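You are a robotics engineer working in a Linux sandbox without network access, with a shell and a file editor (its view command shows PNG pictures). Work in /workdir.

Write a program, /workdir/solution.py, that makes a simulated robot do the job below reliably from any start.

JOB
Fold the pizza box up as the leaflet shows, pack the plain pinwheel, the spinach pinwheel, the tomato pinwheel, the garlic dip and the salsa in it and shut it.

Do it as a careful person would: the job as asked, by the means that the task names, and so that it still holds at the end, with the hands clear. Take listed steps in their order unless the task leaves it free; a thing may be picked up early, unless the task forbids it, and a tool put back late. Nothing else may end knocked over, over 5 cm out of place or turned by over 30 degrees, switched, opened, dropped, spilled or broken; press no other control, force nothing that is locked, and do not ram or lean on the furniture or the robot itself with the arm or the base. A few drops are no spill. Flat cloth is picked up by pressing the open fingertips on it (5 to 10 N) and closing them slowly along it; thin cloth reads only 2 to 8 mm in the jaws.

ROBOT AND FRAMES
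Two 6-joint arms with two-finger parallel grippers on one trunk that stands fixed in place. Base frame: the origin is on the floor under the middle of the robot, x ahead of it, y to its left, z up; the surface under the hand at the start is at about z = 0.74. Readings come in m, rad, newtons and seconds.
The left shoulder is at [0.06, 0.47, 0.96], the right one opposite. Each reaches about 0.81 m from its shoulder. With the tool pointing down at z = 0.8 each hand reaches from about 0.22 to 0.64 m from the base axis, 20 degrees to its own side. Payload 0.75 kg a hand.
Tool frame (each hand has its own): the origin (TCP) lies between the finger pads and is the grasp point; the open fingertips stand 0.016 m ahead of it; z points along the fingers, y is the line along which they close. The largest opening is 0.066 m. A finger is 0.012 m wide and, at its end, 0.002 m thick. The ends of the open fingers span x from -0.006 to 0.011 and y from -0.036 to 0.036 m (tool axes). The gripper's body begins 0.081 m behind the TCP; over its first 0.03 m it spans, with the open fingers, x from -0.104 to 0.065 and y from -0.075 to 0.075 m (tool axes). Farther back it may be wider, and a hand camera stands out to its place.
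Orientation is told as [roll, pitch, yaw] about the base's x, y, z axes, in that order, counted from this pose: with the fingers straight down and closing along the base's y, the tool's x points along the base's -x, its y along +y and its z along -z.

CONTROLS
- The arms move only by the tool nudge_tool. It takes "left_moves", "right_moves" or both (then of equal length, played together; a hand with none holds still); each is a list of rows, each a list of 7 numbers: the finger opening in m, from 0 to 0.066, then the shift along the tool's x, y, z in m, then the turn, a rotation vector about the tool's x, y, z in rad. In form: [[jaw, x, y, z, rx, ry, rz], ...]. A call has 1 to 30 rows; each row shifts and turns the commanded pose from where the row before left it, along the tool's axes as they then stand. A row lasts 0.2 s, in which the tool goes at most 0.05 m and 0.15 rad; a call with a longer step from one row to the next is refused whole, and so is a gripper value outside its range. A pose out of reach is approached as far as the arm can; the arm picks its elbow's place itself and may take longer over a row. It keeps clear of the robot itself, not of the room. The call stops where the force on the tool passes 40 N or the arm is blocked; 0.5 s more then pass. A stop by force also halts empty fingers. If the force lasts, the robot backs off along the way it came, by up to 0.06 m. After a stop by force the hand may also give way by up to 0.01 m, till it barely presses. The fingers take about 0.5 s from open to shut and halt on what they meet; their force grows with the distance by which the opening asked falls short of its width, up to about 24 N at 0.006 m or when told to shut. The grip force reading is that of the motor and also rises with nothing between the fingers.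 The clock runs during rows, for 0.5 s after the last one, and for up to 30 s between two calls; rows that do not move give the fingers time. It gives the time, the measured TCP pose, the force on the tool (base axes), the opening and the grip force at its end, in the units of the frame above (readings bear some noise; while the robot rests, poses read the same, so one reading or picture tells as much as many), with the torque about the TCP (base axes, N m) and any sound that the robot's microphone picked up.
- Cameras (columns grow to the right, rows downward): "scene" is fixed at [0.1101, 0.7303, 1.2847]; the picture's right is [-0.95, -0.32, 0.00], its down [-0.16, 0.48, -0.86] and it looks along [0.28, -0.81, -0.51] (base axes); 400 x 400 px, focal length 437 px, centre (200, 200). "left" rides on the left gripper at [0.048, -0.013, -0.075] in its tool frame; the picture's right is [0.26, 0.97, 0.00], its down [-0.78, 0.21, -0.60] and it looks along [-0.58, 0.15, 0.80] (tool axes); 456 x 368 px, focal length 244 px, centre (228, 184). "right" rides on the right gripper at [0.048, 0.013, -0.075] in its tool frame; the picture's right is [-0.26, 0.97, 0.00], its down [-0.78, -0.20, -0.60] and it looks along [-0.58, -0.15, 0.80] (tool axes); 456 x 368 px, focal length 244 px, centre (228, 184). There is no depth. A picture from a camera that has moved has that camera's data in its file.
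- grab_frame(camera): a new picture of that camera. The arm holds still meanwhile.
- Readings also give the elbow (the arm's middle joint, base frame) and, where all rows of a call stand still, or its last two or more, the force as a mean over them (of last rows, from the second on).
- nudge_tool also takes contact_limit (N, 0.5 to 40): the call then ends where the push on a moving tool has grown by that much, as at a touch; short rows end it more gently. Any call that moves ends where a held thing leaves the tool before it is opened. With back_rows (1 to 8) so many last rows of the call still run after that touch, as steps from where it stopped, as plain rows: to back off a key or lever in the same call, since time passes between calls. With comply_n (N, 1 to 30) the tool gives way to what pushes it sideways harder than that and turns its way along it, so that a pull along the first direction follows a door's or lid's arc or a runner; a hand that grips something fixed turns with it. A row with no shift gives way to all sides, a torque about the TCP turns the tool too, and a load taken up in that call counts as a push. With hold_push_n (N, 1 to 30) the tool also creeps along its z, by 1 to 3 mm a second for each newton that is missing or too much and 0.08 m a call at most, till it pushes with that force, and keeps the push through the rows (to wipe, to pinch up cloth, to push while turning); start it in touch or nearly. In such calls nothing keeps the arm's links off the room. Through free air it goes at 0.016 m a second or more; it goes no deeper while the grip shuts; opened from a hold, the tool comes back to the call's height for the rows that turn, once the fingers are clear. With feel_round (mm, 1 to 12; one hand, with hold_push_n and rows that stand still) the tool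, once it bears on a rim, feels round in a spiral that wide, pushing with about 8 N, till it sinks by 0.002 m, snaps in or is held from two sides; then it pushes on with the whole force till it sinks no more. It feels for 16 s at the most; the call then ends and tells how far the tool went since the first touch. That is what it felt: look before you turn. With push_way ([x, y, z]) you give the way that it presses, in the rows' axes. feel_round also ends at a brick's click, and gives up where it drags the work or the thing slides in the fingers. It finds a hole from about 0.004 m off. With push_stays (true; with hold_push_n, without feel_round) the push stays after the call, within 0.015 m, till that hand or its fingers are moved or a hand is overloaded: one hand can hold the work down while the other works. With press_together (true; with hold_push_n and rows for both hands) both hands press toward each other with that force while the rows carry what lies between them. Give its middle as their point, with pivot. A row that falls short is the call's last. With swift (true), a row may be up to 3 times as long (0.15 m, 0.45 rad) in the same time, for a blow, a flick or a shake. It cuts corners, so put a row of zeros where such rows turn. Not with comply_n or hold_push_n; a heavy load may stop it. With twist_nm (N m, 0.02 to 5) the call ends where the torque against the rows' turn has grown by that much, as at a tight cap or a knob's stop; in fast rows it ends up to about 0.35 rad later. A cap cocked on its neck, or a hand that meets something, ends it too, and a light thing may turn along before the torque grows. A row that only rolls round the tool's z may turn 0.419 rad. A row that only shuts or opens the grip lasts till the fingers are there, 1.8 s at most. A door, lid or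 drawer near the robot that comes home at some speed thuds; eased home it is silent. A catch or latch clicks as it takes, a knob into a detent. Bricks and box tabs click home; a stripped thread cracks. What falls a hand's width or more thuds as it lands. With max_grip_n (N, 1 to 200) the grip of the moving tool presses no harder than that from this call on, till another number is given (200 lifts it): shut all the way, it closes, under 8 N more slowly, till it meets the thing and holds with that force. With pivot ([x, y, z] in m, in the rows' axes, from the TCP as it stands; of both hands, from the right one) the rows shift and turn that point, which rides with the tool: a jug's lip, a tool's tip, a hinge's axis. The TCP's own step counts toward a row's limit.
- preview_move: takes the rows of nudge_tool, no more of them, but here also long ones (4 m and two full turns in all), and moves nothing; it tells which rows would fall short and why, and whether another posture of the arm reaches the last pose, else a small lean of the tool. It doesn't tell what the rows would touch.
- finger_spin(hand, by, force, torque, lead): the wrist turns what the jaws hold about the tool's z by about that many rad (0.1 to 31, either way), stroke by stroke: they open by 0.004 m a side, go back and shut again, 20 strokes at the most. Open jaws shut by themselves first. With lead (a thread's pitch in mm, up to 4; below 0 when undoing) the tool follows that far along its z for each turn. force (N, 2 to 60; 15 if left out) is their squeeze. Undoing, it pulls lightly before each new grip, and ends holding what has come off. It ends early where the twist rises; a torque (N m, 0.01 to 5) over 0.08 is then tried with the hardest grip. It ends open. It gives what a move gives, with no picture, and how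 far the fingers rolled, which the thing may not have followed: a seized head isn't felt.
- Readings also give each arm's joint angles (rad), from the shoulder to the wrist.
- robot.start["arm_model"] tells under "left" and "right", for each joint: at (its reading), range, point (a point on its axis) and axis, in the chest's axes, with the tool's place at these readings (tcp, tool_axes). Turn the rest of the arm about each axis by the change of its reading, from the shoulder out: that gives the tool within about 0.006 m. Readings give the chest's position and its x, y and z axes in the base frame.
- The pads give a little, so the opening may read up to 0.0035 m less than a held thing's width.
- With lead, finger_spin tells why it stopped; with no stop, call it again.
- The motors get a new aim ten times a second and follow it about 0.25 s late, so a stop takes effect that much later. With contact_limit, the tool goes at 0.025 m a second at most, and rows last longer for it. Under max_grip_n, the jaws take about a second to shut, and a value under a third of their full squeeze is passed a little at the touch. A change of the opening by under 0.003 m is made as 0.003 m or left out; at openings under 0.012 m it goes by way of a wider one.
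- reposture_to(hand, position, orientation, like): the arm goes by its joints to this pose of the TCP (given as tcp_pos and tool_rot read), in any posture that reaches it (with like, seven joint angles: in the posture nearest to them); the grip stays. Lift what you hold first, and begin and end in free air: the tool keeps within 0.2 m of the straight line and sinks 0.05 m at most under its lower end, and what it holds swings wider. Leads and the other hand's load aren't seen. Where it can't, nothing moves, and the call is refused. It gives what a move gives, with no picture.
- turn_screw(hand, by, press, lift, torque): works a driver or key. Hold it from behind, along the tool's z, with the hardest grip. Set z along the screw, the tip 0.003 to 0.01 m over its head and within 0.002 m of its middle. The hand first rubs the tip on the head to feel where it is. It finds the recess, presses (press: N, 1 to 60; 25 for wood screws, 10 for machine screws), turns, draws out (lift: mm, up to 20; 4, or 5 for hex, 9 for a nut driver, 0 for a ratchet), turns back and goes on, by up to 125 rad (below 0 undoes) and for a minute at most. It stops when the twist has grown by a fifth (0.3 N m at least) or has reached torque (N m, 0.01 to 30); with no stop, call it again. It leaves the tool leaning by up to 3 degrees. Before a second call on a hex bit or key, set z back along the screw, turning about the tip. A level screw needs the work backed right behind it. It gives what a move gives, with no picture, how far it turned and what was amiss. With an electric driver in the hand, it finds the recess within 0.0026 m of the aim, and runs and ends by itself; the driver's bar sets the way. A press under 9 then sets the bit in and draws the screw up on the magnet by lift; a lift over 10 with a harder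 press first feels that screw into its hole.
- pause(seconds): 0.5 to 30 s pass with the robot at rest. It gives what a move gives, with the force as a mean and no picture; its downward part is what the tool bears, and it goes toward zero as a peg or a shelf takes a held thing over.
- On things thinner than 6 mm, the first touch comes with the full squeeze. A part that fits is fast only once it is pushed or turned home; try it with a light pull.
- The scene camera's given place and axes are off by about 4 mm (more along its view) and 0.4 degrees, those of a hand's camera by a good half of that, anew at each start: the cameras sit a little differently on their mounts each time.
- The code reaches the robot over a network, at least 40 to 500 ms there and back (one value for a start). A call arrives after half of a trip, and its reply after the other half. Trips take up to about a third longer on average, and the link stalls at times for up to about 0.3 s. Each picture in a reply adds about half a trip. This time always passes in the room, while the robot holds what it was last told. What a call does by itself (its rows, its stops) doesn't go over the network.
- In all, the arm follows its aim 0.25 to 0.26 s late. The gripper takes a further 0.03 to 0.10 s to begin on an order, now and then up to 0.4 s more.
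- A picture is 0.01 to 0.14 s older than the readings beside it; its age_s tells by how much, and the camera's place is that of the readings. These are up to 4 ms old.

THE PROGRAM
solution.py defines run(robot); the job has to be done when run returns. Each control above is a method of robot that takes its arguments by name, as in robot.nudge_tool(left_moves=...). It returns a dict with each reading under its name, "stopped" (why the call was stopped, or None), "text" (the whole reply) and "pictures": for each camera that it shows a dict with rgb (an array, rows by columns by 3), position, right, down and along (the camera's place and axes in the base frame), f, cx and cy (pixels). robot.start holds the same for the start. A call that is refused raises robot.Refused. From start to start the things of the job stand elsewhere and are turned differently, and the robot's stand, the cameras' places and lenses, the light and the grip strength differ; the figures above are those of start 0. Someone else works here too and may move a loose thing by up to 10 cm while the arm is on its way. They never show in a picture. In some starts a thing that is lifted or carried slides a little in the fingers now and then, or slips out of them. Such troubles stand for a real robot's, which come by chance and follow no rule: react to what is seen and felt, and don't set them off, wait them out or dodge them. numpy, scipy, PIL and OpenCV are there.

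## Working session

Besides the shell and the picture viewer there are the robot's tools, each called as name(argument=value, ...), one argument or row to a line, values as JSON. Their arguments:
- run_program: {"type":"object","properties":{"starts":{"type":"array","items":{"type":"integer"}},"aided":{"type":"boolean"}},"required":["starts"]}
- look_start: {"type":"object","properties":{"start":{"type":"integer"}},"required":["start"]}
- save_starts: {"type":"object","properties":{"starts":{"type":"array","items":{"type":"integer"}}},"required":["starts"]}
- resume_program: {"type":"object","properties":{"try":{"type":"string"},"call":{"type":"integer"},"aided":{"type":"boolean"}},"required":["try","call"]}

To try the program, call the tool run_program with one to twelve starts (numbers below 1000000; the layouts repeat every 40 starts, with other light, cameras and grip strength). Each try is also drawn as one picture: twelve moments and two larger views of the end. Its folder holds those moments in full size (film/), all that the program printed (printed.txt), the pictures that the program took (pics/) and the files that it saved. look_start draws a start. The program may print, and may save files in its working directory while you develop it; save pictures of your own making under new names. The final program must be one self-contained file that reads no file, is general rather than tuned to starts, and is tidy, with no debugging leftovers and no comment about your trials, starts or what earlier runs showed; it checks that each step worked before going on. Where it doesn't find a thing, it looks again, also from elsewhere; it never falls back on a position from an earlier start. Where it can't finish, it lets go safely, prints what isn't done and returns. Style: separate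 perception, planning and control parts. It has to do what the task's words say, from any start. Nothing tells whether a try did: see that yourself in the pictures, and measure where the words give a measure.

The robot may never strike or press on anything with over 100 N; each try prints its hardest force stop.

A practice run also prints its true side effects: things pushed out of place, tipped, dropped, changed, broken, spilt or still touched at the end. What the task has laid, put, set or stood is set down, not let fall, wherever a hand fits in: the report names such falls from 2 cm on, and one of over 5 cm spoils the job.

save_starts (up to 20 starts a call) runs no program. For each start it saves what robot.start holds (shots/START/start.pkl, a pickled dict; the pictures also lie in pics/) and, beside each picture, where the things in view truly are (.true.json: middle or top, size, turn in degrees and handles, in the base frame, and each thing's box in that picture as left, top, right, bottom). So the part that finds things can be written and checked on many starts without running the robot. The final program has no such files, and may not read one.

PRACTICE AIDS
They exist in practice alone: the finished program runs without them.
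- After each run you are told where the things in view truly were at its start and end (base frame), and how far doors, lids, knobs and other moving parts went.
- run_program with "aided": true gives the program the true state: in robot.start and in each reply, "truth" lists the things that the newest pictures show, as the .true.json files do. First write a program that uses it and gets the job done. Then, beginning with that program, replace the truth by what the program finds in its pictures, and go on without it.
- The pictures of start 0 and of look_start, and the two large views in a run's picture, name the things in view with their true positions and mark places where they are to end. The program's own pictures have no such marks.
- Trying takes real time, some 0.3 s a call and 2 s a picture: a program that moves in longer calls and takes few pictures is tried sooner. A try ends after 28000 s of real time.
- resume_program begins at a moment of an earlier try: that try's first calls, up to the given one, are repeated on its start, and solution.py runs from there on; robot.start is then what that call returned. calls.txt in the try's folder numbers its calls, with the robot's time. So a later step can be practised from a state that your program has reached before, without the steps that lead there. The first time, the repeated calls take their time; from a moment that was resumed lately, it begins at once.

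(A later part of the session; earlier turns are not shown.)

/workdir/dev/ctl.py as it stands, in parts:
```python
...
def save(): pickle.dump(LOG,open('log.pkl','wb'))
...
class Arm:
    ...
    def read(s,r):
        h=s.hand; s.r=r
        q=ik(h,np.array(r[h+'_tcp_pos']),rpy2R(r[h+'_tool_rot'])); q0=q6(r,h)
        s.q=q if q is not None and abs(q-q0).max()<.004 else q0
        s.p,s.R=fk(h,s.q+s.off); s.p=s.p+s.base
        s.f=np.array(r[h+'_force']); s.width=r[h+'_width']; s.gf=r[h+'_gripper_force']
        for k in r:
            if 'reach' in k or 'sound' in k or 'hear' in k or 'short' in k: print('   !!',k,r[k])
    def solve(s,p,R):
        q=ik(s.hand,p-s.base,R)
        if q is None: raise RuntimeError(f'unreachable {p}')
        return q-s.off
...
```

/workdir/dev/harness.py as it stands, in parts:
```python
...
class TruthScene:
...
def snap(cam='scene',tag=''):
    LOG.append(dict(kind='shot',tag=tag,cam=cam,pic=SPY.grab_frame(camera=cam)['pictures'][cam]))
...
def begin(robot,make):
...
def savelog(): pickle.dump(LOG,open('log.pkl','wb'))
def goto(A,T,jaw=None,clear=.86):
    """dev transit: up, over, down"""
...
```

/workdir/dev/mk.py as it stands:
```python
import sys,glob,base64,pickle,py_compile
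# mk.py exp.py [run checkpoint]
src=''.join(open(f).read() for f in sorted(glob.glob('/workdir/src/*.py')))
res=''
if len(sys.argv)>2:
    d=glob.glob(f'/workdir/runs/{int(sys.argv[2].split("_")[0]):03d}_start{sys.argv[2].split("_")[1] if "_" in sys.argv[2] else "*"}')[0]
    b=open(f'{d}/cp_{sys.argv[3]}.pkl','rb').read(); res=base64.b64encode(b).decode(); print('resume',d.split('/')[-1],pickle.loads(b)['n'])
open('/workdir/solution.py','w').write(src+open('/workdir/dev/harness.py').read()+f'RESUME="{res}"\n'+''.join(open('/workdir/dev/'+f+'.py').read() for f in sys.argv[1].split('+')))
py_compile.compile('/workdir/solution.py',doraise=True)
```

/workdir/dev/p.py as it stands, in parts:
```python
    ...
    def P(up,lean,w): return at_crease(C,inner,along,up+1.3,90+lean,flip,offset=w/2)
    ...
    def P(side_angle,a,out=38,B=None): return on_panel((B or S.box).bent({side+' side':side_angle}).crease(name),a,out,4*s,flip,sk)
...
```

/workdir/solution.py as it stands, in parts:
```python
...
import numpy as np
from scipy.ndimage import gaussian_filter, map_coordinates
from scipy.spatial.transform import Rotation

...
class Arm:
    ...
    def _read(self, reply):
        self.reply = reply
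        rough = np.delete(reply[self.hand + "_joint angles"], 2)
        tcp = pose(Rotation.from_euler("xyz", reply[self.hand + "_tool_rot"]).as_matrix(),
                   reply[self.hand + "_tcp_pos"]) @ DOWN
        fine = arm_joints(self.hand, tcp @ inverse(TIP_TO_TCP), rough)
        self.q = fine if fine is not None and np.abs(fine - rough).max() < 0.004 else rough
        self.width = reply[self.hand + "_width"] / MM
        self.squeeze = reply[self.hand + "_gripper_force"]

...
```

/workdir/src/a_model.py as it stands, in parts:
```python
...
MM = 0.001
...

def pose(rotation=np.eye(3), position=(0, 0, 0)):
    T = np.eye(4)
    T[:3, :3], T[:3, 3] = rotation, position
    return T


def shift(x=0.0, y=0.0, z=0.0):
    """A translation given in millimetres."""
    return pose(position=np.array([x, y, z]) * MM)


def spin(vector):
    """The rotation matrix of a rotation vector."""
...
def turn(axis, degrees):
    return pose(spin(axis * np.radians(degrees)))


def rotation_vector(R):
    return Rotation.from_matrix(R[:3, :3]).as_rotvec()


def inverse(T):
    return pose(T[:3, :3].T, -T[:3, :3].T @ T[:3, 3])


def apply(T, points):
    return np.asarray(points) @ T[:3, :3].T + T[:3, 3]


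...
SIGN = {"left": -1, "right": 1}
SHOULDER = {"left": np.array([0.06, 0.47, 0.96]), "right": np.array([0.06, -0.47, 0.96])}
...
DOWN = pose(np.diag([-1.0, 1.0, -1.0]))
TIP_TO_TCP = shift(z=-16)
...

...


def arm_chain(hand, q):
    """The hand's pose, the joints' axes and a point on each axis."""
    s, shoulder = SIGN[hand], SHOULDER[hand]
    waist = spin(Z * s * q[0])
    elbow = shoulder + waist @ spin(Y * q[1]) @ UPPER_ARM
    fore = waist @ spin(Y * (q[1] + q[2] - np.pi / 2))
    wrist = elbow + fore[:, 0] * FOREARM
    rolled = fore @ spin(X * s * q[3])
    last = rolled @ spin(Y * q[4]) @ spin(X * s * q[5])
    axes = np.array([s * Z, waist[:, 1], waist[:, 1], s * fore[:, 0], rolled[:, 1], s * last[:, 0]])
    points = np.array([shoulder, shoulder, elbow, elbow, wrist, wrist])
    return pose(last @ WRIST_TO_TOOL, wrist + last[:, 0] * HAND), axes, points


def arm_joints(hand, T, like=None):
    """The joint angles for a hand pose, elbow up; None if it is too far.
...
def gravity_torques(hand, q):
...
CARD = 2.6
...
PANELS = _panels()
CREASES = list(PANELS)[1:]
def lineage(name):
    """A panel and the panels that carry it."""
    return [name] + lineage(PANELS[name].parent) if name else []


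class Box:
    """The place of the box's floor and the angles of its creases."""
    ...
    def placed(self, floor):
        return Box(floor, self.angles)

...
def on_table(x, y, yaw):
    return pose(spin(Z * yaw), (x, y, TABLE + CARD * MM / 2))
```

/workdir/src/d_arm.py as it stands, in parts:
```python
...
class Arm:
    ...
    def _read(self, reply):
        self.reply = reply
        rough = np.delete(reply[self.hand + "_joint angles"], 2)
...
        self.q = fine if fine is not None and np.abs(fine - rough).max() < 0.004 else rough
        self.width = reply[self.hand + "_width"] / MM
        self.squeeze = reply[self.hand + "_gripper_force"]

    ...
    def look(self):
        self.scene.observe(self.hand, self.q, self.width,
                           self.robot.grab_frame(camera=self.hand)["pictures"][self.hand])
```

View /workdir/tmp/m.png

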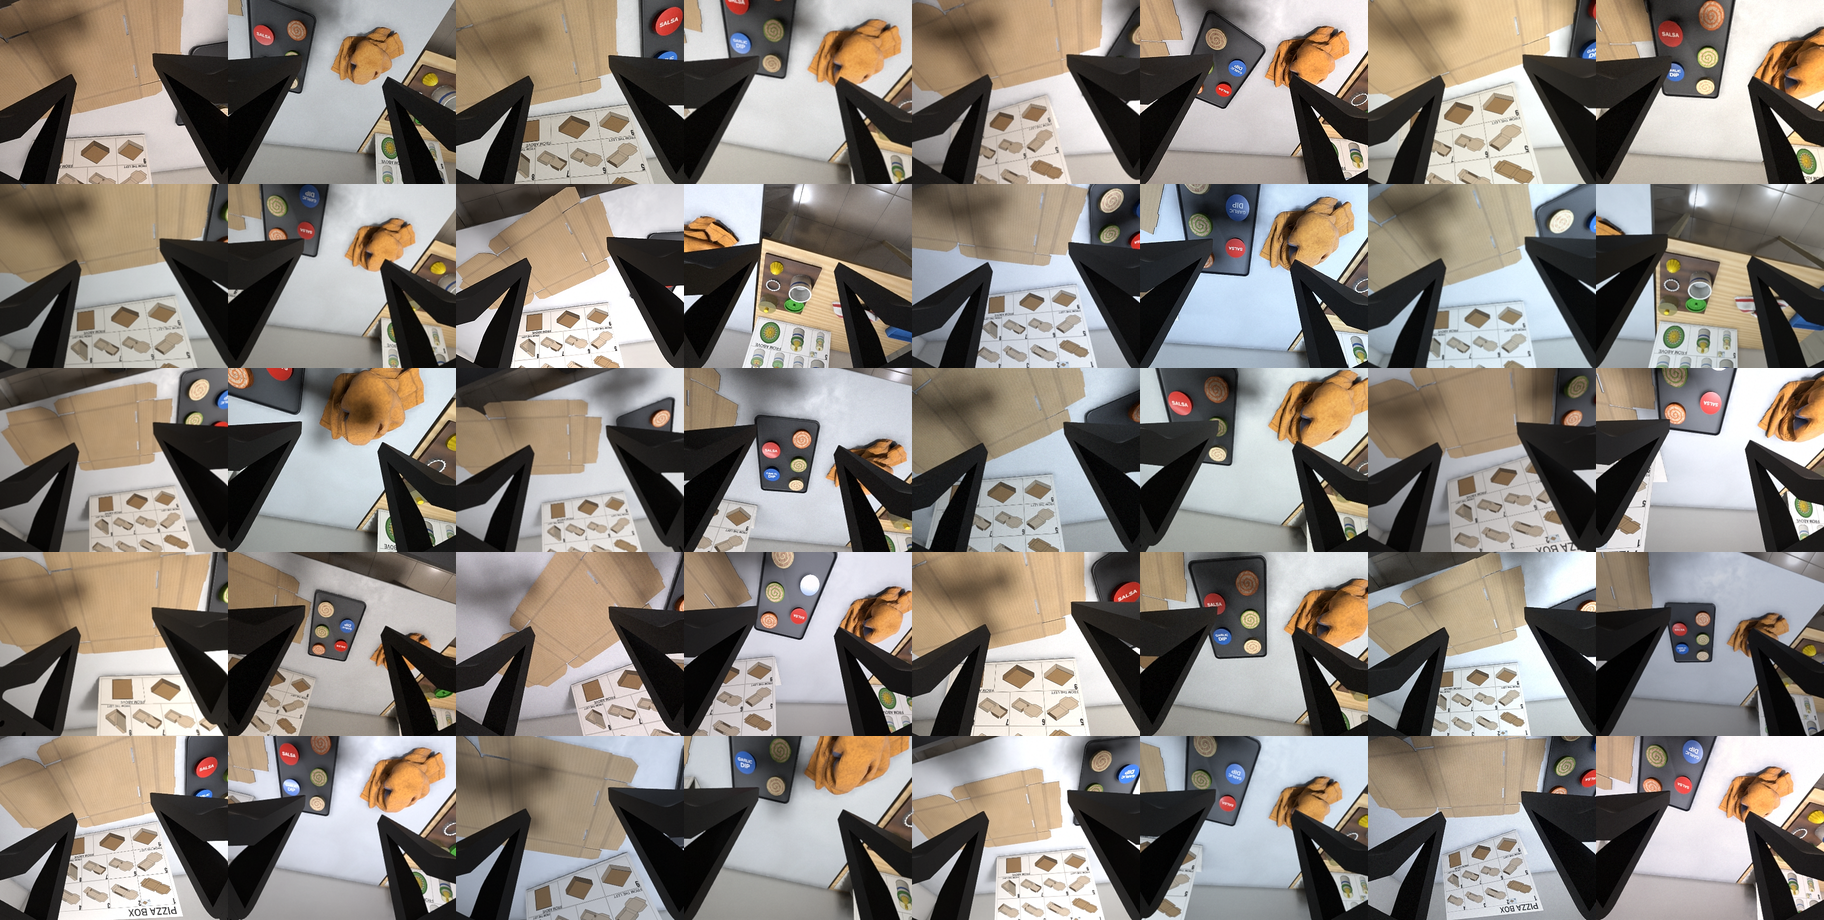

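```bash
cd /workdir && cat > src/b_see.py <<'E'


# ======================================================================================
# PERCEPTION
# ======================================================================================

class Camera:
    """A pinhole camera. Its pose has x to the picture's right, y down and z along the view."""
    NEAR = 0.02

    def __init__(self, place, lens):
        self.place, self.to_local = place, inverse(place)
        self.focal, self.centre, self.shape = lens

    def pixels(self, points):
        local = apply(self.to_local, points)
        return local[..., :2] / np.maximum(local[..., 2:], self.NEAR) * self.focal + self.centre

    def depth(self, points):
        return apply(self.to_local, points)[..., 2]

    def on_level(self, pixels, z):
        """Where the rays through these pixels meet a level plane."""
        pixels = np.asarray(pixels, float)
        rays = np.concatenate([(pixels - self.centre) / self.focal, np.ones_like(pixels[..., :1])], -1)
        rays = rays @ self.place[:3, :3].T
        return self.place[:3, 3] + rays * (z - self.place[2, 3]) / np.minimum(rays[..., 2:], -1e-3)

    def gradients(self, points, normals):
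        """How far each point's image moves along its normal, for a shift of the point."""
        local = apply(self.to_local, points)
        along = -(normals * local[:, :2]).sum(1) / local[:, 2]
        return np.c_[normals, along] * (self.focal / local[:, 2:]) @ self.place[:3, :3].T

    def draw(self, polygons, zoom=1):
        """The part of the picture that these flat polygons cover."""
        mask = np.zeros(np.multiply(self.shape, zoom), np.uint8)
        for corners in polygons:
            ahead, kept = self.depth(corners) - self.NEAR, []
            if ahead.min() < 0:
                for a, b, da, db in zip(corners, np.roll(corners, -1, 0), ahead, np.roll(ahead, -1)):
                    kept += [a] * int(da >= 0) + ([a + (b - a) * da / (da - db)] if da * db < 0 else [])
                corners = np.array(kept)
            if len(corners):
                cv2.fillPoly(mask, [np.rint(((self.pixels(corners) + 0.5) * zoom - 0.5) * 8).astype(np.int32)], 1, shift=3)
        return mask


def sample(image, pixels, outside=0.0):
    flat = np.asarray(pixels, np.float32).reshape(-1, 2)
    padded = np.resize(flat, (len(flat) // 1024 + 1, 1024, 2)) if len(flat) else np.zeros((1, 1, 2), np.float32)
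    values = cv2.remap(image, padded, None, cv2.INTER_LINEAR, borderMode=cv2.BORDER_CONSTANT, borderValue=outside)
    return values.reshape(-1, *image.shape[2:])[:len(flat)].reshape(np.shape(pixels)[:-1] + image.shape[2:])


def grown(mask, pixels):
    disc = cv2.getStructuringElement(cv2.MORPH_ELLIPSE, (2 * abs(pixels) + 1,) * 2)
    return (cv2.dilate if pixels > 0 else cv2.erode)(mask.astype(np.uint8), disc) > 0


def white_balance(rgb):
    """Gains that make the table grey, taken from the coolest of the bright, nearly grey pixels."""
    colour = cv2.GaussianBlur(rgb.astype(np.float32), (0, 0), 2).reshape(-1, 3) + 1
    warmth = np.log(colour[:, 0] / colour[:, 2])
    bright = (colour.min(1) > 90) & (colour.max(1) < 250) & (np.abs(warmth + 0.05) < 0.27)
    if bright.sum() < 500:
        return np.ones(3, np.float32)
    grey = np.median(colour[bright & (warmth < np.percentile(warmth[bright], 15) + 0.08)], axis=0)
    return (grey.mean() / grey).astype(np.float32)


def finger_hulls(width):
    """Points in the hand's frame that enclose each finger as its camera sees it."""
    points = np.array([[8.2, 0, 0], [-1.3, 0, 0], [8.2, 2.9, 0], [-1.3, 2.9, 0], [14, 14.7, -28], [14, 2.8, -28],
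                       [-27, 7, -70], [-27, 40, -70], [18, 7, -70], [18, 26, -42], [18, 60, -52]], float)
    return [(points + [0, width / 2, 0]) * [1, s, 1] * MM for s in (1, -1)]


def finger_edges(width):
    """Points on the fingers' outlines, with the outline's direction and a direction into the finger."""
    y, rows = width / 2 + 0.07, []
    for s in (1, -1):
        for start, way, inward, marks in (((8.2, y, 0), (-1, 0, 0), (0, 0.3, -1), (2.5, 4.7, 7)),
                                          ((-1.3, y, 0), (-0.363, 0.101, -1), (1, 1, 0), range(4, 45, 8)),
                                          ((8.2, y + 2.9, 0), (0.208, 0.42, -1), (0, -1, -0.3), range(4, 28, 6))):
            rows += [np.array([np.add(start, np.multiply(way, k)), way, inward]) * [1, s, 1] * MM for k in marks]
    return np.moveaxis(np.array(rows), 1, 0)


class Picture:
    """A hand camera's picture, sorted into card, pale ground and the rest."""

    def __init__(self, rgb, white, hidden):
        raw = cv2.GaussianBlur(rgb.astype(np.float32), (0, 0), 1.0)
        self.colour = raw * white
        red, green, blue = np.moveaxis(cv2.GaussianBlur(self.colour, (0, 0), 1.0) + 6, 2, 0)
        warmth, glare = np.log(red / blue), raw[..., 2] > 243
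        self.light = self.colour.mean(2)
        self.tan = np.where(glare, 0, self.colour[..., 0] - self.colour[..., 2]).astype(np.float32)
        self.open = ~hidden
        self.card = (self.open & ~glare & (warmth > 0.19) & (self.light > 22)
                     & (np.abs(np.log(green / np.sqrt(red * blue)) - 0.04) < 0.11))
        self.pale = self.open & (glare | (warmth < 0.13)) & (self.light > 75)
        self._card = self.card.astype(np.float32)
        self._ground = (self.open & ~self.card).astype(np.float32)

    def card_edges(self, pixels, normals, reach):
        """How far along each normal the card ends; nan where no end is within reach."""
        line = pixels[:, None] + np.arange(-reach - 4, reach + 5)[:, None] * normals[:, None]
        tan = sample(self.tan, line)
        ends = (sample(self._card, line[:, :-6]) > 0.5) & (sample(self._ground, line[:, 6:]) > 0.5)
        return self._nearest_step(tan[:, 2:-4] - tan[:, 4:-2], ends, 0.16 * np.abs(tan[:, :-6]) + 2)

    def finger_edges(self, pixels, normals, reach):
        line = pixels[:, None] + np.arange(-reach - 4, reach + 5)[:, None] * normals[:, None]
        light = sample(self.light, line)
        ends = (light[:, :-6] < 0.5 * light[:, 6:]) & (light[:, 6:] > 90)
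        return self._nearest_step(light[:, 4:-2] - light[:, 2:-4], ends, 0.15 * light[:, 6:])

    @staticmethod
    def _nearest_step(fall, allowed, least):
        before, here, after = fall[:, :-2], fall[:, 1:-1], fall[:, 2:]
        peak = (here >= before) & (here > after) & (allowed & (fall > least))[:, 1:-1]
        places = np.arange(here.shape[1]) - here.shape[1] // 2
        places = places + 0.5 * (after - before) / np.maximum(2 * here - before - after, 1e-6)
        best = np.where(peak, np.abs(places), np.inf).argmin(1)
        rows = np.arange(len(best))
        return np.where(peak[rows, best], places[rows, best], np.nan)

    def misfit(self, drawn):
        """The pixels that speak against a drawn box: ground where it is, card where it is not."""
        return (self.pale & grown(drawn, -2)) | (self.card & ~grown(drawn, 2))


def _rim_marks(outline, spacing=6 * MM):
    marks = []
    for a, b in zip(outline, np.roll(outline, -1, 0)):
        length = np.linalg.norm(b - a)
        count = max(1, int(length / spacing))
        marks += [(a + (b - a) * (k + 0.5) / count, (b - a) / count) for k in range(count)]
    return np.moveaxis(np.array(marks), 1, 0)


RIMS = {name: _rim_marks(panel.outline) for name, panel in PANELS.items()}
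CARRIES = np.array([[crease in lineage(name) for crease in CREASES] for name in PANELS])
Outline = namedtuple("Outline", "points panels pixels normals lengths drawn")


def outline_of(box, camera):
    """The box as a camera would see it: the area that it covers and points along that area's rim."""
    faces, points, ways, panels = [], [], [], []
    for number, (name, frame) in enumerate(box.frames().items()):
        face = frame @ shift(z=np.sign((camera.place[:3, 3] - frame[:3, 3]) @ frame[:3, 2]) * CARD / 2)
        faces.append(apply(face, PANELS[name].outline))
        points.append(apply(face, RIMS[name][0]))
        ways.append(RIMS[name][1] @ face[:3, :3].T)
        panels.append(np.full(len(ways[-1]), number))
    points, ways, panels = map(np.concatenate, (points, ways, panels))
    drawn = cv2.morphologyEx(camera.draw(faces, zoom=2), cv2.MORPH_CLOSE, np.ones((3, 3), np.uint8))
    pixels = camera.pixels(points)
    ways = camera.pixels(points + ways / 2) - camera.pixels(points - ways / 2)
    lengths = np.linalg.norm(ways, axis=1)
    normals = ways[:, ::-1] * [1, -1] / np.maximum(lengths, 1e-6)[:, None]
    across = pixels[:, None] + np.array([-3.5, -1.4, 1.4, 3.5])[:, None] * normals[:, None]
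    side = sample(drawn, across * 2 + 0.5).astype(int) @ [1, 1, -1, -1]
    keep = ((np.abs(side) == 2) & (camera.depth(points) > 2 * camera.NEAR) & (lengths > 0.7)
            & (pixels > 4).all(1) & (pixels < np.subtract(camera.shape[::-1], 5)).all(1))
    return Outline(points[keep], panels[keep], pixels[keep], (normals * np.sign(side)[:, None])[keep],
                   lengths[keep], drawn[::2, ::2] > 0)


def twist(axis, point):
    return np.r_[np.cross(point, axis), axis]


def six_twists(frame):
    return np.array([np.r_[axis, 0, 0, 0] for axis in frame[:3, :3].T]
                    + [twist(axis, frame[:3, 3]) for axis in frame[:3, :3].T])


def small_pose(six):
    return pose(spin(six[3:]), six[:3])


def _unknowns():
    """Everything that the pictures have to tell, and how far off it may be before they do."""
    degree = np.radians(1)
    spreads = {"place": [0.1, 0.1, 0.5], "creases": [0.7 * degree] * len(CREASES),
               "wobble": [0.4 * MM] * 3 + [0.1 * degree] * 3}
    for hand in SIGN:
        spreads[hand, "joints"] = np.array([1.2, 1.2, 1.2, 2.2, 2.2, 2.2]) * degree
        spreads[hand, "flex"] = np.array([0, 0.1, 0.15, 0.8, 0.8, 0]) * degree + 1e-6
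        spreads[hand, "play"] = np.full(6, 0.15) * degree
        spreads[hand, "base"] = [5 * MM] * 3 + [0.3 * degree] * 3
        spreads[hand, "mount"] = [2.5 * MM] * 3 + [0.3 * degree] * 3
    ends = np.cumsum([len(spread) for spread in spreads.values()])
    return ({key: slice(end - len(spread), end) for (key, spread), end in zip(spreads.items(), ends)},
            np.concatenate(list(spreads.values())))


PART, FIRST_SPREAD = _unknowns()
Sight = namedtuple("Sight", "hand q heading width picture")
Fit = namedtuple("Fit", "state information cost matched stray")


class Tracker:
    """Keeps one estimate of the box's place, its creases and the errors of arms and cameras,
    and corrects it by fitting the box's outline to each picture (an iterated Kalman filter)."""

    def __init__(self, start):
        self.state, self.covariance = np.zeros(len(FIRST_SPREAD)), np.diag(FIRST_SPREAD ** 2)
        self.state[PART["place"]] = 0.37, -0.14, 0
        self.mount, self.lens, self.white = {}, {}, {}
        for hand in SIGN:
            shot = start["pictures"][hand]
            place = pose(np.array([shot["right"], shot["down"], shot["along"]]).T, shot["position"])
            place[:3, :3] = Rotation.from_matrix(place[:3, :3]).as_matrix()
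            self.mount[hand] = inverse(read_pose(start, hand)) @ place
            self.lens[hand] = shot["f"], np.array([shot["cx"], shot["cy"]]) - 0.5, shot["rgb"].shape[:2]

    # ---- what the estimate says

    @property
    def box(self):
        return self._box(self.state)

    @staticmethod
    def _box(state):
        return Box(on_table(*state[PART["place"]]), zip(CREASES, np.degrees(state[PART["creases"]])))

    @staticmethod
    def _joint_errors(state, hand, q, heading):
        load = gravity_torques(hand, q)
        side = np.clip(load / 0.03 + heading, -1, 1)
        return (state[PART[hand, "joints"]] + state[PART[hand, "flex"]] * load + state[PART[hand, "play"]] * side,
                load, side)

    def hand_pose(self, hand, q):
        errors = self._joint_errors(self.state, hand, q, 0)[0]
        return self._base(self.state, hand) @ arm_chain(hand, q + errors)[0]

    def joints_for(self, hand, T, like=None):
        """The joint readings at which the hand truly has this pose; None if it is too far."""
        offsets = self.state[PART[hand, "joints"]]
        true = arm_joints(hand, inverse(self._base(self.state, hand)) @ T, None if like is None else like + offsets)
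        if true is None:
            return None
        q = true - offsets
        for _ in range(2):
            q = true - self._joint_errors(self.state, hand, q, 0)[0]
        return q

    @staticmethod
    def _base(state, hand):
        shoulder = pose(position=SHOULDER[hand])
        return shoulder @ small_pose(state[PART[hand, "base"]]) @ inverse(shoulder)

    def doubt(self, crease):
        """The standard deviation of a crease's angle, in degrees."""
        index = PART["creases"].start + CREASES.index(crease)
        return np.degrees(np.sqrt(self.covariance[index, index]))

    def _view(self, state, hand, q, heading=0):
        """The hand's pose, its camera, and how each unknown of the arm moves that camera."""
        errors, load, side = self._joint_errors(state, hand, q, heading)
        T, axes, points = arm_chain(hand, q + errors)
        T = self._base(state, hand) @ T @ small_pose(state[PART["wobble"]])
        place = T @ self.mount[hand] @ small_pose(state[PART[hand, "mount"]])
        moves = np.zeros((len(state), 6))
        joints = np.c_[np.cross(points, axes), axes]
        for part, twists in (("joints", joints), ("flex", joints * load[:, None]), ("play", joints * side[:, None]),
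                             ("base", six_twists(pose(position=SHOULDER[hand]))), ("mount", six_twists(place))):
            moves[PART[hand, part]] = twists
        moves[PART["wobble"]] = six_twists(T)
        return T, Camera(place, self.lens[hand]), moves

    def camera(self, hand, q, heading=0):
        return self._view(self.state, hand, q, heading)[1]

    def hidden(self, hand, width):
        """The part of a hand camera's picture that its own fingers cover."""
        camera = Camera(self.mount[hand] @ small_pose(self.state[PART[hand, "mount"]]), self.lens[hand])
        mask = np.zeros(camera.shape, np.uint8)
        for hull in finger_hulls(width):
            cv2.fillConvexPoly(mask, cv2.convexHull(np.rint(camera.pixels(hull)).astype(np.int32)), 1)
        return grown(mask, 5 + int(2500 * np.sqrt(np.diag(self.covariance)[PART[hand, "mount"]][:3].max())))

    # ---- what the robot's own doing says

    def expect(self, box=None, slip=0.0, creases=()):
        """Takes over a foreseen box, which may be off by `slip` millimetres and by some degrees in `creases`."""
        box = box or self.box
        self.state[PART["place"]] = *box.floor[:2, 3], np.arctan2(box.floor[1, 0], box.floor[0, 0])
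        self.state[PART["creases"]] = np.radians([box.angles[name] for name in CREASES])
        spread = np.zeros(len(self.state))
        spread[PART["place"]] = slip * MM, slip * MM, slip * MM / 0.2
        spread[PART["creases"]] = np.radians([dict(creases).get(name, 0) for name in CREASES])
        self.covariance += np.diag(spread ** 2)

    # ---- what a picture says

    def sight(self, hand, q, heading, width, rgb):
        if hand not in self.white:
            self.white[hand] = white_balance(rgb)
        return Sight(hand, q, heading, width, Picture(rgb, self.white[hand], self.hidden(hand, width)))

    @staticmethod
    def _slopes(box, camera, moves, outline):
        """How each unknown moves each point of the outline across it, in pixels."""
        gradients = camera.gradients(outline.points, outline.normals)
        levers = np.c_[gradients, np.cross(outline.points, gradients)]
        slopes = -levers @ moves.T
        slopes[:, PART["place"]] = levers @ np.array([np.r_[X, 0, 0, 0], np.r_[Y, 0, 0, 0], twist(Z, box.floor[:3, 3])]).T
        hinges = np.array(list(box.frames().values())[1:])
        hinges = np.c_[np.cross(hinges[:, :3, 1], hinges[:, :3, 3]), -hinges[:, :3, 1]]
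        slopes[:, PART["creases"]] = levers @ hinges.T * CARRIES[outline.panels]
        noise = 0.5 ** 2 + (np.linalg.norm(gradients, axis=1) * 0.5 * MM) ** 2
        return slopes, np.minimum(outline.lengths / 25, 1) / noise

    def _finger_terms(self, sight, T, camera, moves, reach):
        points, ways, inward = finger_edges(sight.width)
        pixels = camera.pixels(apply(T, points))
        normals = (camera.pixels(apply(T, points + ways)) - pixels)[:, ::-1] * [1, -1]
        normals /= np.linalg.norm(normals, axis=1, keepdims=True)
        normals *= -np.sign(((camera.pixels(apply(T, points + inward)) - pixels) * normals).sum(1, keepdims=True))
        gradients = camera.gradients(apply(T, points), normals)
        slopes, mount = np.zeros((len(points), len(moves))), PART[sight.hand, "mount"]
        slopes[:, mount] = -np.c_[gradients, np.cross(apply(T, points), gradients)] @ moves[mount].T
        return slopes, np.full(len(points), 0.3), sight.picture.finger_edges(pixels, normals, min(reach, 14))

    def _fit(self, sight, seed, prior, reaches):
        state, picture = seed.copy(), sight.picture
        for reach in reaches:
            T, camera, moves = self._view(state, sight.hand, sight.q, sight.heading)
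            box = self._box(state)
            outline = outline_of(box, camera)
            rim = picture.card_edges(outline.pixels, outline.normals, reach)
            terms = [(*self._slopes(box, camera, moves, outline), rim)]
            if sight.width > 60:
                terms.append(self._finger_terms(sight, T, camera, moves, reach))
            slopes, weights, gaps = map(np.concatenate, zip(*terms))
            weights = np.where(np.isnan(gaps), 0, weights / (1 + (np.nan_to_num(gaps) / (0.4 * reach)) ** 2) ** 2)
            weights /= max(1, reach / 4) ** 2
            information = prior + slopes.T @ (slopes * weights[:, None])
            state += np.linalg.solve(information, slopes.T @ (weights * np.nan_to_num(gaps)) - prior @ (state - self.state))
        clear = sample(grown(picture.open, -4).astype(np.float32), outline.pixels) > 0.5
        matched = outline.lengths[np.abs(np.nan_to_num(rim, nan=9)) < 2].sum()
        misfit = picture.misfit(outline.drawn)
        stray = (misfit & grown(outline.drawn, 14)).sum() / max(outline.lengths[clear].sum(), 50)
        surprise = (state - self.state) @ prior @ (state - self.state)
        return Fit(state, information, misfit.sum() - 2 * matched + 15 * surprise, matched, stray)

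    def _places(self, sight, within):
        """Likely places of the whole box, up to `within` metres from where it was."""
        camera, box = self.camera(sight.hand, sight.q), self.box.placed(np.eye(4))
        evidence = cv2.GaussianBlur(sight.picture.card.astype(np.float32) - sight.picture.pale, (0, 0), 3)
        frames = box.frames()
        card = np.concatenate([apply(frames[name], (RIMS[name][0][::4] + 0.3 * PANELS[name].outline.mean(0)) / 1.3)
                               for name in PANELS])
        ground = np.mgrid[-0.2:0.2:0.012, -0.44:0.26:0.012, 0:1].reshape(3, -1).T
        rim = np.concatenate([apply(frames[name], RIMS[name][0]) for name in PANELS])
        inside = np.concatenate([card, np.mgrid[-0.09:0.09:0.012, -0.1:0.1:0.012, 0:1].reshape(3, -1).T]
                                + [apply(frames["lid"], np.mgrid[0:0.19:0.012, -0.09:0.09:0.012, 0:1].reshape(3, -1).T)])
        gap = np.linalg.norm(ground[:, None, :2] - np.r_[rim, inside][:, :2], axis=2).min(1)
        points = np.r_[card, ground[(gap > 0.014) & (gap < 0.03)]]
        signs = np.where(np.arange(len(points)) < len(card), 1.0, -1.0)
        x, y, yaw = self.state[PART["place"]]
        shifts = np.mgrid[-within:within + 1e-6:0.012, -within:within + 1e-6:0.012, 0:1].reshape(3, -1).T
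        scored = []
        for turned in yaw + np.radians(np.arange(-48, 49, 4)):
            scores = sample(evidence, camera.pixels(apply(on_table(x, y, turned), points) + shifts[:, None])) @ signs
            scored += [(scores[k], x + shifts[k, 0], y + shifts[k, 1], turned) for k in np.argsort(scores)[-12:]]
        places = []
        for _, *place in sorted(scored, reverse=True):
            if all(np.linalg.norm(np.subtract(place, other) * [1, 1, 0.2]) > 0.035 for other in places):
                places.append(place)
        return places[:6]

    def correct(self, sight, search=0.0):
        """Fits the estimate to a picture, and tells whether the box is seen to be as fitted.
        With `search`, the box may lie that many metres from where it was."""
        wobble, covariance = PART["wobble"], self.covariance.copy()
        self.state[wobble], covariance[wobble], covariance[:, wobble] = 0, 0, 0
        covariance[wobble, wobble] = np.diag(FIRST_SPREAD[wobble] ** 2)
        seeds = [self.state]
        if search:
            covariance[PART["place"], PART["place"]] += np.diag([search, search, 0.5]) ** 2
            seeds += [np.r_[place, self.state[3:]] for place in self._places(sight, search)]
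        prior, coarse = np.linalg.inv(covariance), (40, 26, 16, 10, 7, 5, 4, 3)
        best = min((self._fit(sight, seed, prior, coarse) for seed in seeds), key=lambda fit: fit.cost)
        for index, name in enumerate(CREASES, PART["creases"].start):
            for sigmas in (-2, -1, 1, 2) if self.doubt(name) > 4 else ():
                seed = best.state.copy()
                seed[index] = self.state[index] + sigmas * np.radians(self.doubt(name))
                best = min(best, self._fit(sight, seed, prior, coarse[3:]), key=lambda fit: fit.cost)
        best = min(best, self._fit(sight, best.state, prior, coarse[5:]), key=lambda fit: fit.cost)
        self.last = best
        if best.matched < 120 or best.stray > 1.5:
            return False
        self.state, self.covariance = best.state, np.linalg.inv(best.information)
        return True
E
python3 - <<'E'
s=open('/workdir/src/a_model.py').read()
s=s.replace('''def arm_chain(hand, q):''','''def read_pose(reply, hand):
    """A hand's pose as the robot reads it."""
    turned = Rotation.from_euler("xyz", reply[hand + "_tool_rot"]).as_matrix()
    return pose(turned, reply[hand + "_tcp_pos"]) @ DOWN @ inverse(TIP_TO_TCP)


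def arm_chain(hand, q):''',1).replace("from scipy.ndimage import gaussian_filter, map_coordinates\n","")
open('/workdir/src/a_model.py','w').write(s)
s=open('/workdir/src/d_arm.py').read()
a=s.index('        tcp = pose(Rotation'); b=s.index('        self.q = fine')
s=s[:a]+'        fine = arm_joints(self.hand, read_pose(reply, self.hand), rough)\n'+s[b:]
open('/workdir/src/d_arm.py','w').write(s)
E
cat > dev/lib.py <<'E'
import glob,pickle,time,json,sys
exec(''.join(open(f).read() for f in sorted(glob.glob('/workdir/src/*.py'))))
from PIL import Image, ImageDraw
np.set_printoptions(precision=1,suppress=True,linewidth=170)
SHORT={n:''.join(w[0] for w in n.split()).upper() for n in CREASES}; SHORT.update({'far wing':'FWi','near wing':'NWi','flap':'FL'})
def overlay(tr,sight,rgb,state=None,tag=''):
    state=tr.state if state is None else state
    cam=tr._view(state,sight.hand,sight.q,sight.heading)[1]; o=outline_of(tr._box(state),cam); im=rgb.copy(); P=sight.picture
    im[P.misfit(o.drawn)]=(255,0,255)
    e=~P.open&grown(P.open,1); im[e]=(0,120,255)
    g=P.card_edges(o.pixels,o.normals,3)
    for p,x in zip(o.pixels,g): cv2.circle(im,tuple(int(round(v*8)) for v in p),8,(255,0,0) if not abs(x)<2 else (0,255,0),-1,shift=3)
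    im=Image.fromarray(im); ImageDraw.Draw(im).text((2,2),tag,fill=(255,255,0)); return im
def montage(ims,cols=3,sc=1,out='/workdir/tmp/m.png'):
    w,h=int(456*sc),int(368*sc); W=Image.new('RGB',(w*cols,h*((len(ims)+cols-1)//cols)))
    for k,im in enumerate(ims): W.paste(im.resize((w,h),Image.LANCZOS),((k%cols)*w,(k//cols)*h))
    W.save(out)
def startof(s): return pickle.load(open(f'/workdir/shots/{s}/start.pkl','rb'))
E
cat > tmp/t1.py <<'E'
exec(open('/workdir/dev/lib.py').read())
ims=[]
for s in range(20):
    st=startof(s); tr=Tracker(st); h='right'; q=np.delete(st[h+'_joint angles'],2); q=arm_joints(h,read_pose(st,h),q)
    si=tr.sight(h,q,0,66,st['pictures'][h]['rgb']); t=time.time(); ok=tr.correct(si,.2); t=time.time()-t
    tj=json.load(open(f'shots/{s}/pics/000_scene.true.json')); tj=tj['things'] if isinstance(tj,dict) else tj
    b=[x for x in tj if x['name']=='pizza box']
    p=tr.last.state[:3]; e=(p[:2]-b[0]['centre'][:2])*1e3 if b else 0
    print(s,ok,'%.1fs m%.0f s%.2f'%(t,tr.last.matched,tr.last.stray),e,'%.1f'%((np.degrees(p[2])-b[0]['yaw'])%360-180) if b else '',tr.last.state[PART[h,'mount']][:3]*1e3)
    ims.append(overlay(tr,si,st['pictures'][h]['rgb'],tr.last.state,str(s)))
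montage([ims[i] for i in (0,1,5,6,13,16)],3)
E
python3 tmp/t1.py
```

```text
0 True 1.1s m303 s1.29 [-1.1 -0.8] -3.5 [0.3 0.5 0.1]
1 True 0.9s m329 s0.74 [2.6 2.9] 0.7 [-0.3 -0.7 -1.6]
2 True 1.0s m453 s0.30 [2.5 6.8] -5.1 [-0.7  0.5 -2.5]
3 True 1.1s m257 s0.83 [-11.3   1.1] -4.3 [-0.5 -0.9  1.4]
4 True 0.9s m266 s0.55 [ 2.5 11.9] -2.9 [-3.8 -0.2  2.7]
5 False 0.9s m533 s2.43 [-7.7  7.9] -2.6 [ 1.2  1.4 -0.5]
6 True 0.9s m407 s0.45 [ 0.1 10.5] -1.2 [-1.6 -3.2 -1. ]
7 True 0.9s m431 s0.57 [ 8.5 -5.2] -0.8 [-1.8  0.7  3.7]
8 True 0.9s m728 s0.49 [-4.6  3.1] -2.3 [ 0.3  1.3 -1.9]
9 False 0.9s m61 s5.40 [  5.1 -11.5] -19.3 [ 0.6 -1.5 -5.3]
10 True 0.9s m341 s0.30 [ 0.6 -4.5] 1.4 [1.9 0.6 0.9]
11 True 0.9s m497 s0.35 [2.  6.6] -1.4 [ 4.   0.6 -1.6]
12 True 1.1s m503 s0.16 [-6.5 12.4] -1.9 [-0.1 -0.5 -1.9]
13 True 1.1s m517 s0.21 [3.  7.2] 1.6 [-0.7  1.8 -2.5]
14 True 1.1s m299 s0.83 [3.1 2.2] -0.3 [-1.9  2.3  0.6]
15 True 1.1s m596 s1.42 [ 8.5 -1.3] -0.2 [-1.8  0.5 -1. ]
16 True 1.1s m483 s0.34 [ 5.3 -0.2] 0.2 [ 2.  -1.2 -3.3]
17 True 0.9s m644 s0.18 [-11.8   7.3] -1.3 [2.8 1.3 1.4]
18 True 0.9s m576 s0.07 [-1.   2.6] -1.2 [-0.5 -1.2  2.3]
19 True 1.0s m440 s0.48 [ 9.6 -3.5] 0.9 [ 0.2 -0.  -0.4]
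```

View /workdir/tmp/m.png

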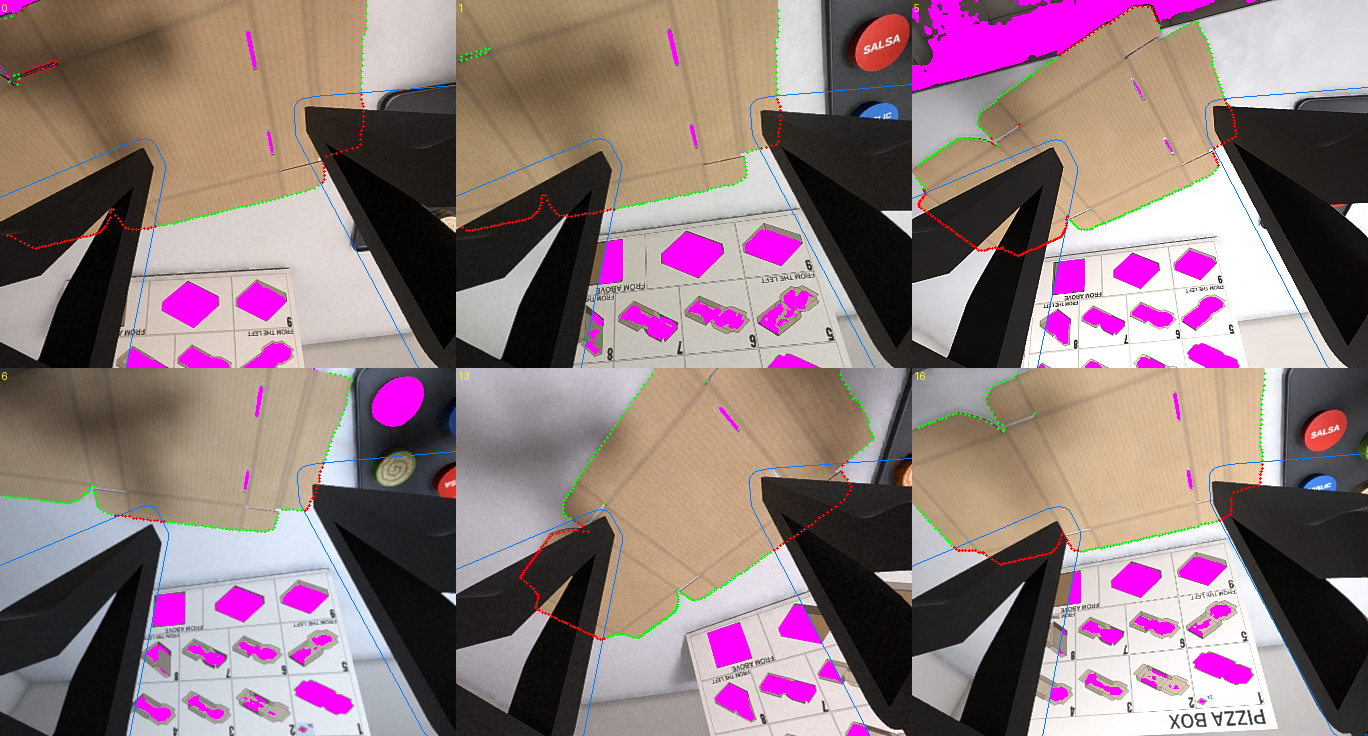

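```bash
cd /workdir && cat > tmp/t2.py <<'E'
exec(open('/workdir/dev/lib.py').read())
H=np.zeros((2,13,14))
def add(P,drawn):
    r,g,b=np.moveaxis(cv2.GaussianBlur(P.colour,(0,0),1.)+6,2,0); w=np.log(r/b)
    for k,m in enumerate((grown(drawn,-6)&P.open,~grown(drawn,6)&grown(drawn,45)&P.open)):
        H[k]+=np.histogram2d(P.light[m],w[m],[[0,10,20,30,40,50,60,75,90,110,140,180,220,300],np.r_[-1,np.arange(.05,.66,.05),2]])[0]
tr=Tracker(startof(9))
tr.state[PART['right','joints']]=np.radians([0.15-.3,-0.93,0.07,0.94,-1.25,2.34]); tr.state[PART['right','base']][:3]=np.array([-8.4,-3.4,-7.2])*1e-3
tr.covariance*=.01
for r in ('036','038','039'):
    for l in pickle.load(open(f'runs/{r}_start9/log.pkl','rb')):
        if l['kind']=='shot' and l['cam']=='right':
            si=tr.sight('right',l['q'],0,l['width'],l['pic']['rgb']); add(si.picture,outline_of(Box(l['floor'],l['angles']),tr.camera('right',l['q'])).drawn)
for s in (0,1,2,3,5,6,7,8,11,13,15,16,18,19):
    st=startof(s); tr=Tracker(st); h='right'; q=np.delete(st[h+'_joint angles'],2)
    si=tr.sight(h,q,0,66,st['pictures'][h]['rgb']); tr.correct(si,.2); x=tr.last.state
    add(si.picture,outline_of(tr._box(x),tr._view(x,h,q)[1]).drawn)
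for k in (0,1):
    print('warm  '+' '.join('%5.2f'%x for x in np.arange(0,.66,.05)))
    for L,row in zip([0,10,20,30,40,50,60,75,90,110,140,180,220],H[k]): print('%4d  '%L+' '.join('%5d'%(x/100) for x in row))
E
python3 tmp/t2.py
```

```text
warm   0.00  0.05  0.10  0.15  0.20  0.25  0.30  0.35  0.40  0.45  0.50  0.55  0.60  0.65
   0      0     0     2     0     0     0     0     0     0     0     0     0     0     0
  10      0     0     0     0     0     0     0     0     0     0     0     0     0     1
  20      0     0     0     0     0     0     0     0     0     0     0     1     1     0
  30      0     0     1     1     1     1     2     2     0     0     0     0     0     0
  40      0     0     0     1     1     0     0     1     3     4     2     1     2     0
  50      0     1     1     1     1     0     0     3    11    20    23    10     9     3
  60      0     1     1     2     2     2     1    15   134   212    96   124     7     3
  75      0     0     0     0     0     2     3    68   309   406    87    25     0     0
  90      0     0     0     0     1     4     7   212   668   352    24     0     0     0
 110      0     0     1     3     5     8   105  1425  1976    85     3     0     0     0
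 140      3     6     8     8    12    25  1008  7447  1622     0     0     0     0     0
 180      1     5     4     3     2     4   448   248     4     0     0     0     0     0
 220      0     0     0     0     0     0     0     0     0     0     0     0     0     0
warm   0.00  0.05  0.10  0.15  0.20  0.25  0.30  0.35  0.40  0.45  0.50  0.55  0.60  0.65
   0      0     0     0     1     1     0     0     0     0     0     0     0     0     0
  10     19    19     8     5     2     0     0     0     0     0     0     0     0     8
  20     29    13    12     2     3     5     2     1     0     0     0     0     0    16
  30     70    13     4     7    20    46    15     3     1     0     0     0     0    13
  40     81    37    22    29    76    65    43    24     0     0     0     0     0     9
  50    103    10    14    63    46    38    15    51     9     0     0     0     0     7
  60    153     9    26    33    37    18    11    11     1     0     0     0     0     8
  75    234    13    20     7     2     2     2     4     3     0     0     0     0     6
  90    119    24     8     4     2     1     1     4     3     3     3     2     0     8
 110    227    23    22    21     2     2     2     4     1     3     9    11     0    23
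 140    648    10    49    16     2     1     3     5     1     0     0     1     1     8
 180   1327    42     3     1     1     5     3     2     2     1     1     0     0     0
 220   1330    24     0     1     2     0     0     0     0     0     0     0     0     0
```

```bash
cd /workdir && python3 - <<'E'
s=open('src/b_see.py').read()
s=s.replace('''        self.card = (self.open & ~glare & (warmth > 0.19) & (self.light > 22)
''','''        least = np.interp(self.light, [25, 35, 55, 75, 110, 150], [0.7, 0.45, 0.38, 0.3, 0.24, 0.2])
        self.card = (self.open & ~glare & (warmth > least)
''')
open('src/b_see.py','w').write(s)
E
cat > dev/g1.py <<'E'
def run(robot):
    S,A,L=begin(robot,lambda spy:TruthScene(spy,9)); out=[]
    def row(a,b): d=inverse(a)@b; return [.066,*map(float,d[:3,3]),*map(float,rotation_vector(d))]
    try:
        for B,ys in((A,(-.65,-.55,-.47,-.38,-.3,-.2,-.1,0)),(L,(.1,.3))):
            for y in ys:
                for z in (.75,.8,.85,.92,1.0):
                    line=[]
                    for roll in (0,90,180,-90):
                        if roll==180: roll=179*(1 if y>-.47 and B is A else -1)
                        T=lambda x,z: pose(position=(x,y,z))@turn(Z,roll)@DOWN@TIP_TO_TCP
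                        way=[B.command,T(.35,.95),T(.35,z),T(.05,z)]
                        r=robot.preview_move(**{B.hand+'_moves':[row(a,b) for a,b in zip(way,way[1:])]})
                        out.append((B.hand,y,z,roll,r['text']))
        print(out[0][-1]); print(out[41][-1]); print(r.keys())
        pickle.dump(out,open('prev.pkl','wb'))
        goto(A,pose(position=(.45,-.15,.95))@turn(Y,35)@turn(Z,180)@DOWN,66,1.0); snap('right')
        goto(L,pose(position=(.45,.3,.95))@turn(Z,25)@turn(Y,20)@turn(Z,180)@DOWN,66,1.0); snap('left')
    finally: savelog()
E
python3 dev/mk.py g1
```

```text
(no output)
```

run_program(
  starts=[9],
  aided=true,
)

```text
start 9: the program crashed; ended at 14 s after 202 calls; force stops 0; side effects: none; picture: runs/040_start9/film.png
truly, at the start (base frame, m): pizza box middle [0.393, -0.234, 0.741], turned 164.0 degrees; plain pinwheel middle [0.582, 0.172, 0.754], turned -85.0 degrees; pizza box inside top [0.393, -0.235, 0.743], turned 164.0 degrees; spinach pinwheel middle [0.497, 0.165, 0.754], turned -15.0 degrees; tomato pinwheel middle [0.413, 0.157, 0.754], turned 55.0 degrees; garlic dip middle [0.549, 0.087, 0.754], turned 95.0 degrees; salsa middle [0.46, 0.079, 0.754], turned 95.0 degrees; black serving tray middle [0.501, 0.124, 0.746], turned 95.0 degrees; pizza box right front ear middle [0.311, -0.079, 0.741], turned to -0.0 degrees (shut 90.0, open 0.0); pizza box inner wall middle [0.442, -0.059, 0.741], turned to 0.0 degrees (shut 90.0, open 0.0); pizza box right side middle [0.277, -0.201, 0.741], turned to 0.0 degrees (shut 90.0, open 0.0); pizza box wall top middle [0.435, -0.085, 0.741], turned to -0.0 degrees (shut 90.0, open 0.0); pizza box front wall middle [0.427, -0.112,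 0.741], turned to -0.0 degrees (shut 90.0, open 0.0); small orange t-shirt middle [0.472, 0.368, 0.772], its own corners (two of the hem, then the upper outer ends) [[0.551, 0.373, 0.741], [0.479, 0.365, 0.741], [0.423, 0.467, 0.741], [0.527, 0.291, 0.741]], the middle of its top edge [0.388, 0.391, 0.745], 20% lying open; pizza box right back ear middle [0.243, -0.323, 0.741], turned to 0.0 degrees (shut 90.0, open 0.0); pizza box back wall middle [0.36, -0.355, 0.741], turned to -0.0 degrees (shut 90.0, open 0.0)
truly, at the end (base frame, m): pizza box middle [0.393, -0.234, 0.741], turned 164.0 degrees; plain pinwheel middle [0.582, 0.172, 0.754], turned -85.0 degrees; pizza box inside top [0.393, -0.235, 0.743], turned 164.0 degrees; spinach pinwheel middle [0.497, 0.165, 0.754], turned -15.0 degrees; tomato pinwheel middle [0.413, 0.157, 0.754], turned 55.0 degrees; garlic dip middle [0.549, 0.087, 0.754], turned 95.0 degrees; salsa middle [0.46, 0.079, 0.754], turned 95.0 degrees; black serving tray middle [0.501, 0.124, 0.746], turned 95.0 degrees; pizza box right front ear middle [0.311, -0.079, 0.741], turned to -0.0 degrees (shut 90.0, open 0.0); pizza box right side middle [0.277, -0.201, 0.741], turned to 0.0 degrees (shut 90.0, open 0.0); pizza box inner wall middle [0.442, -0.059, 0.741], turned to 0.0 degrees (shut 90.0, open 0.0); pizza box wall top middle [0.435, -0.085, 0.741], turned to -0.0 degrees (shut 90.0, open 0.0); pizza box front wall middle [0.427, -0.112, 0.741], turned to -0.0 degrees (shut 90.0, open 0.0); small orange t-shirt middle [0.472, 0.368, 0.772], its own corners (two of the hem, then the upper outer ends) [[0.551, 0.373, 0.741], [0.479, 0.365, 0.741], [0.423, 0.467, 0.741], [0.527, 0.291, 0.741]], the middle of its top edge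 [0.388, 0.391, 0.745], 20% lying open; pizza box right back ear middle [0.243, -0.323, 0.741], turned to 0.0 degrees (shut 90.0, open 0.0); pizza box back wall middle [0.36, -0.355, 0.741], turned to -0.0 degrees (shut 90.0, open 0.0)
truly, parts that move: pizza box right front ear turns from 90 (shut) to 0 (open) degrees: -0 at the start, -0 to -0 on the way, -0 at the end; pizza box inner wall turns from 90 (shut) to 0 (open) degrees: 0 at the start, 0 to 0 on the way, 0 at the end; pizza box right side turns from 90 (shut) to 0 (open) degrees: 0 at the start, 0 to 0 on the way, 0 at the end; pizza box wall top turns from 90 (shut) to 0 (open) degrees: -0 at the start, -0 to -0 on the way, -0 at the end; pizza box front wall turns from 90 (shut) to 0 (open) degrees: -0 at the start, -0 to -0 on the way, -0 at the end; pizza box right back ear turns from 90 (shut) to 0 (open) degrees: 0 at the start, 0 to 0 on the way, 0 at the end; pizza box back wall turns from 90 (shut) to 0 (open) degrees: -0 at the start, -0 to -0 on the way, -0 at the end
right hand would fall short: row 3 (row 3: the arm would meet the robot's body; short by 0.157 m and 0.0 rad; no clear posture reaches the last pose from here; it does with the tool turned by [0.367, 0.367, 0.0] rad about the base axes)
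right hand would fall short: row 3 (row 3: the arm would meet the robot's body; short by 0.197 m and 0.0 rad; no clear posture reaches the last pose from here)
dict_keys(['stopped', 'text', 'every row is in reach', 'truth', 'pictures'])
Traceback (most recent call last):
  File "solution.py", line 942, in run
    goto(A,pose(position=(.45,-.15,.95))@turn(Y,35)@turn(Z,180)@DOWN,66,1.0); snap('right')
    ~~~~^^^^^^^^^^^^^^^^^^^^^^^^^^^^^^^^^^^^^^^^^^^^^^^^^^^^^^^^^^^^^^^^^^^^
  File "solution.py", line 913, in goto
    q=A.scene.joints_for(A.hand,T); assert q is not None,'unreachable'
                                           ^^^^^^^^^^^^^
AssertionError: unreachable
```

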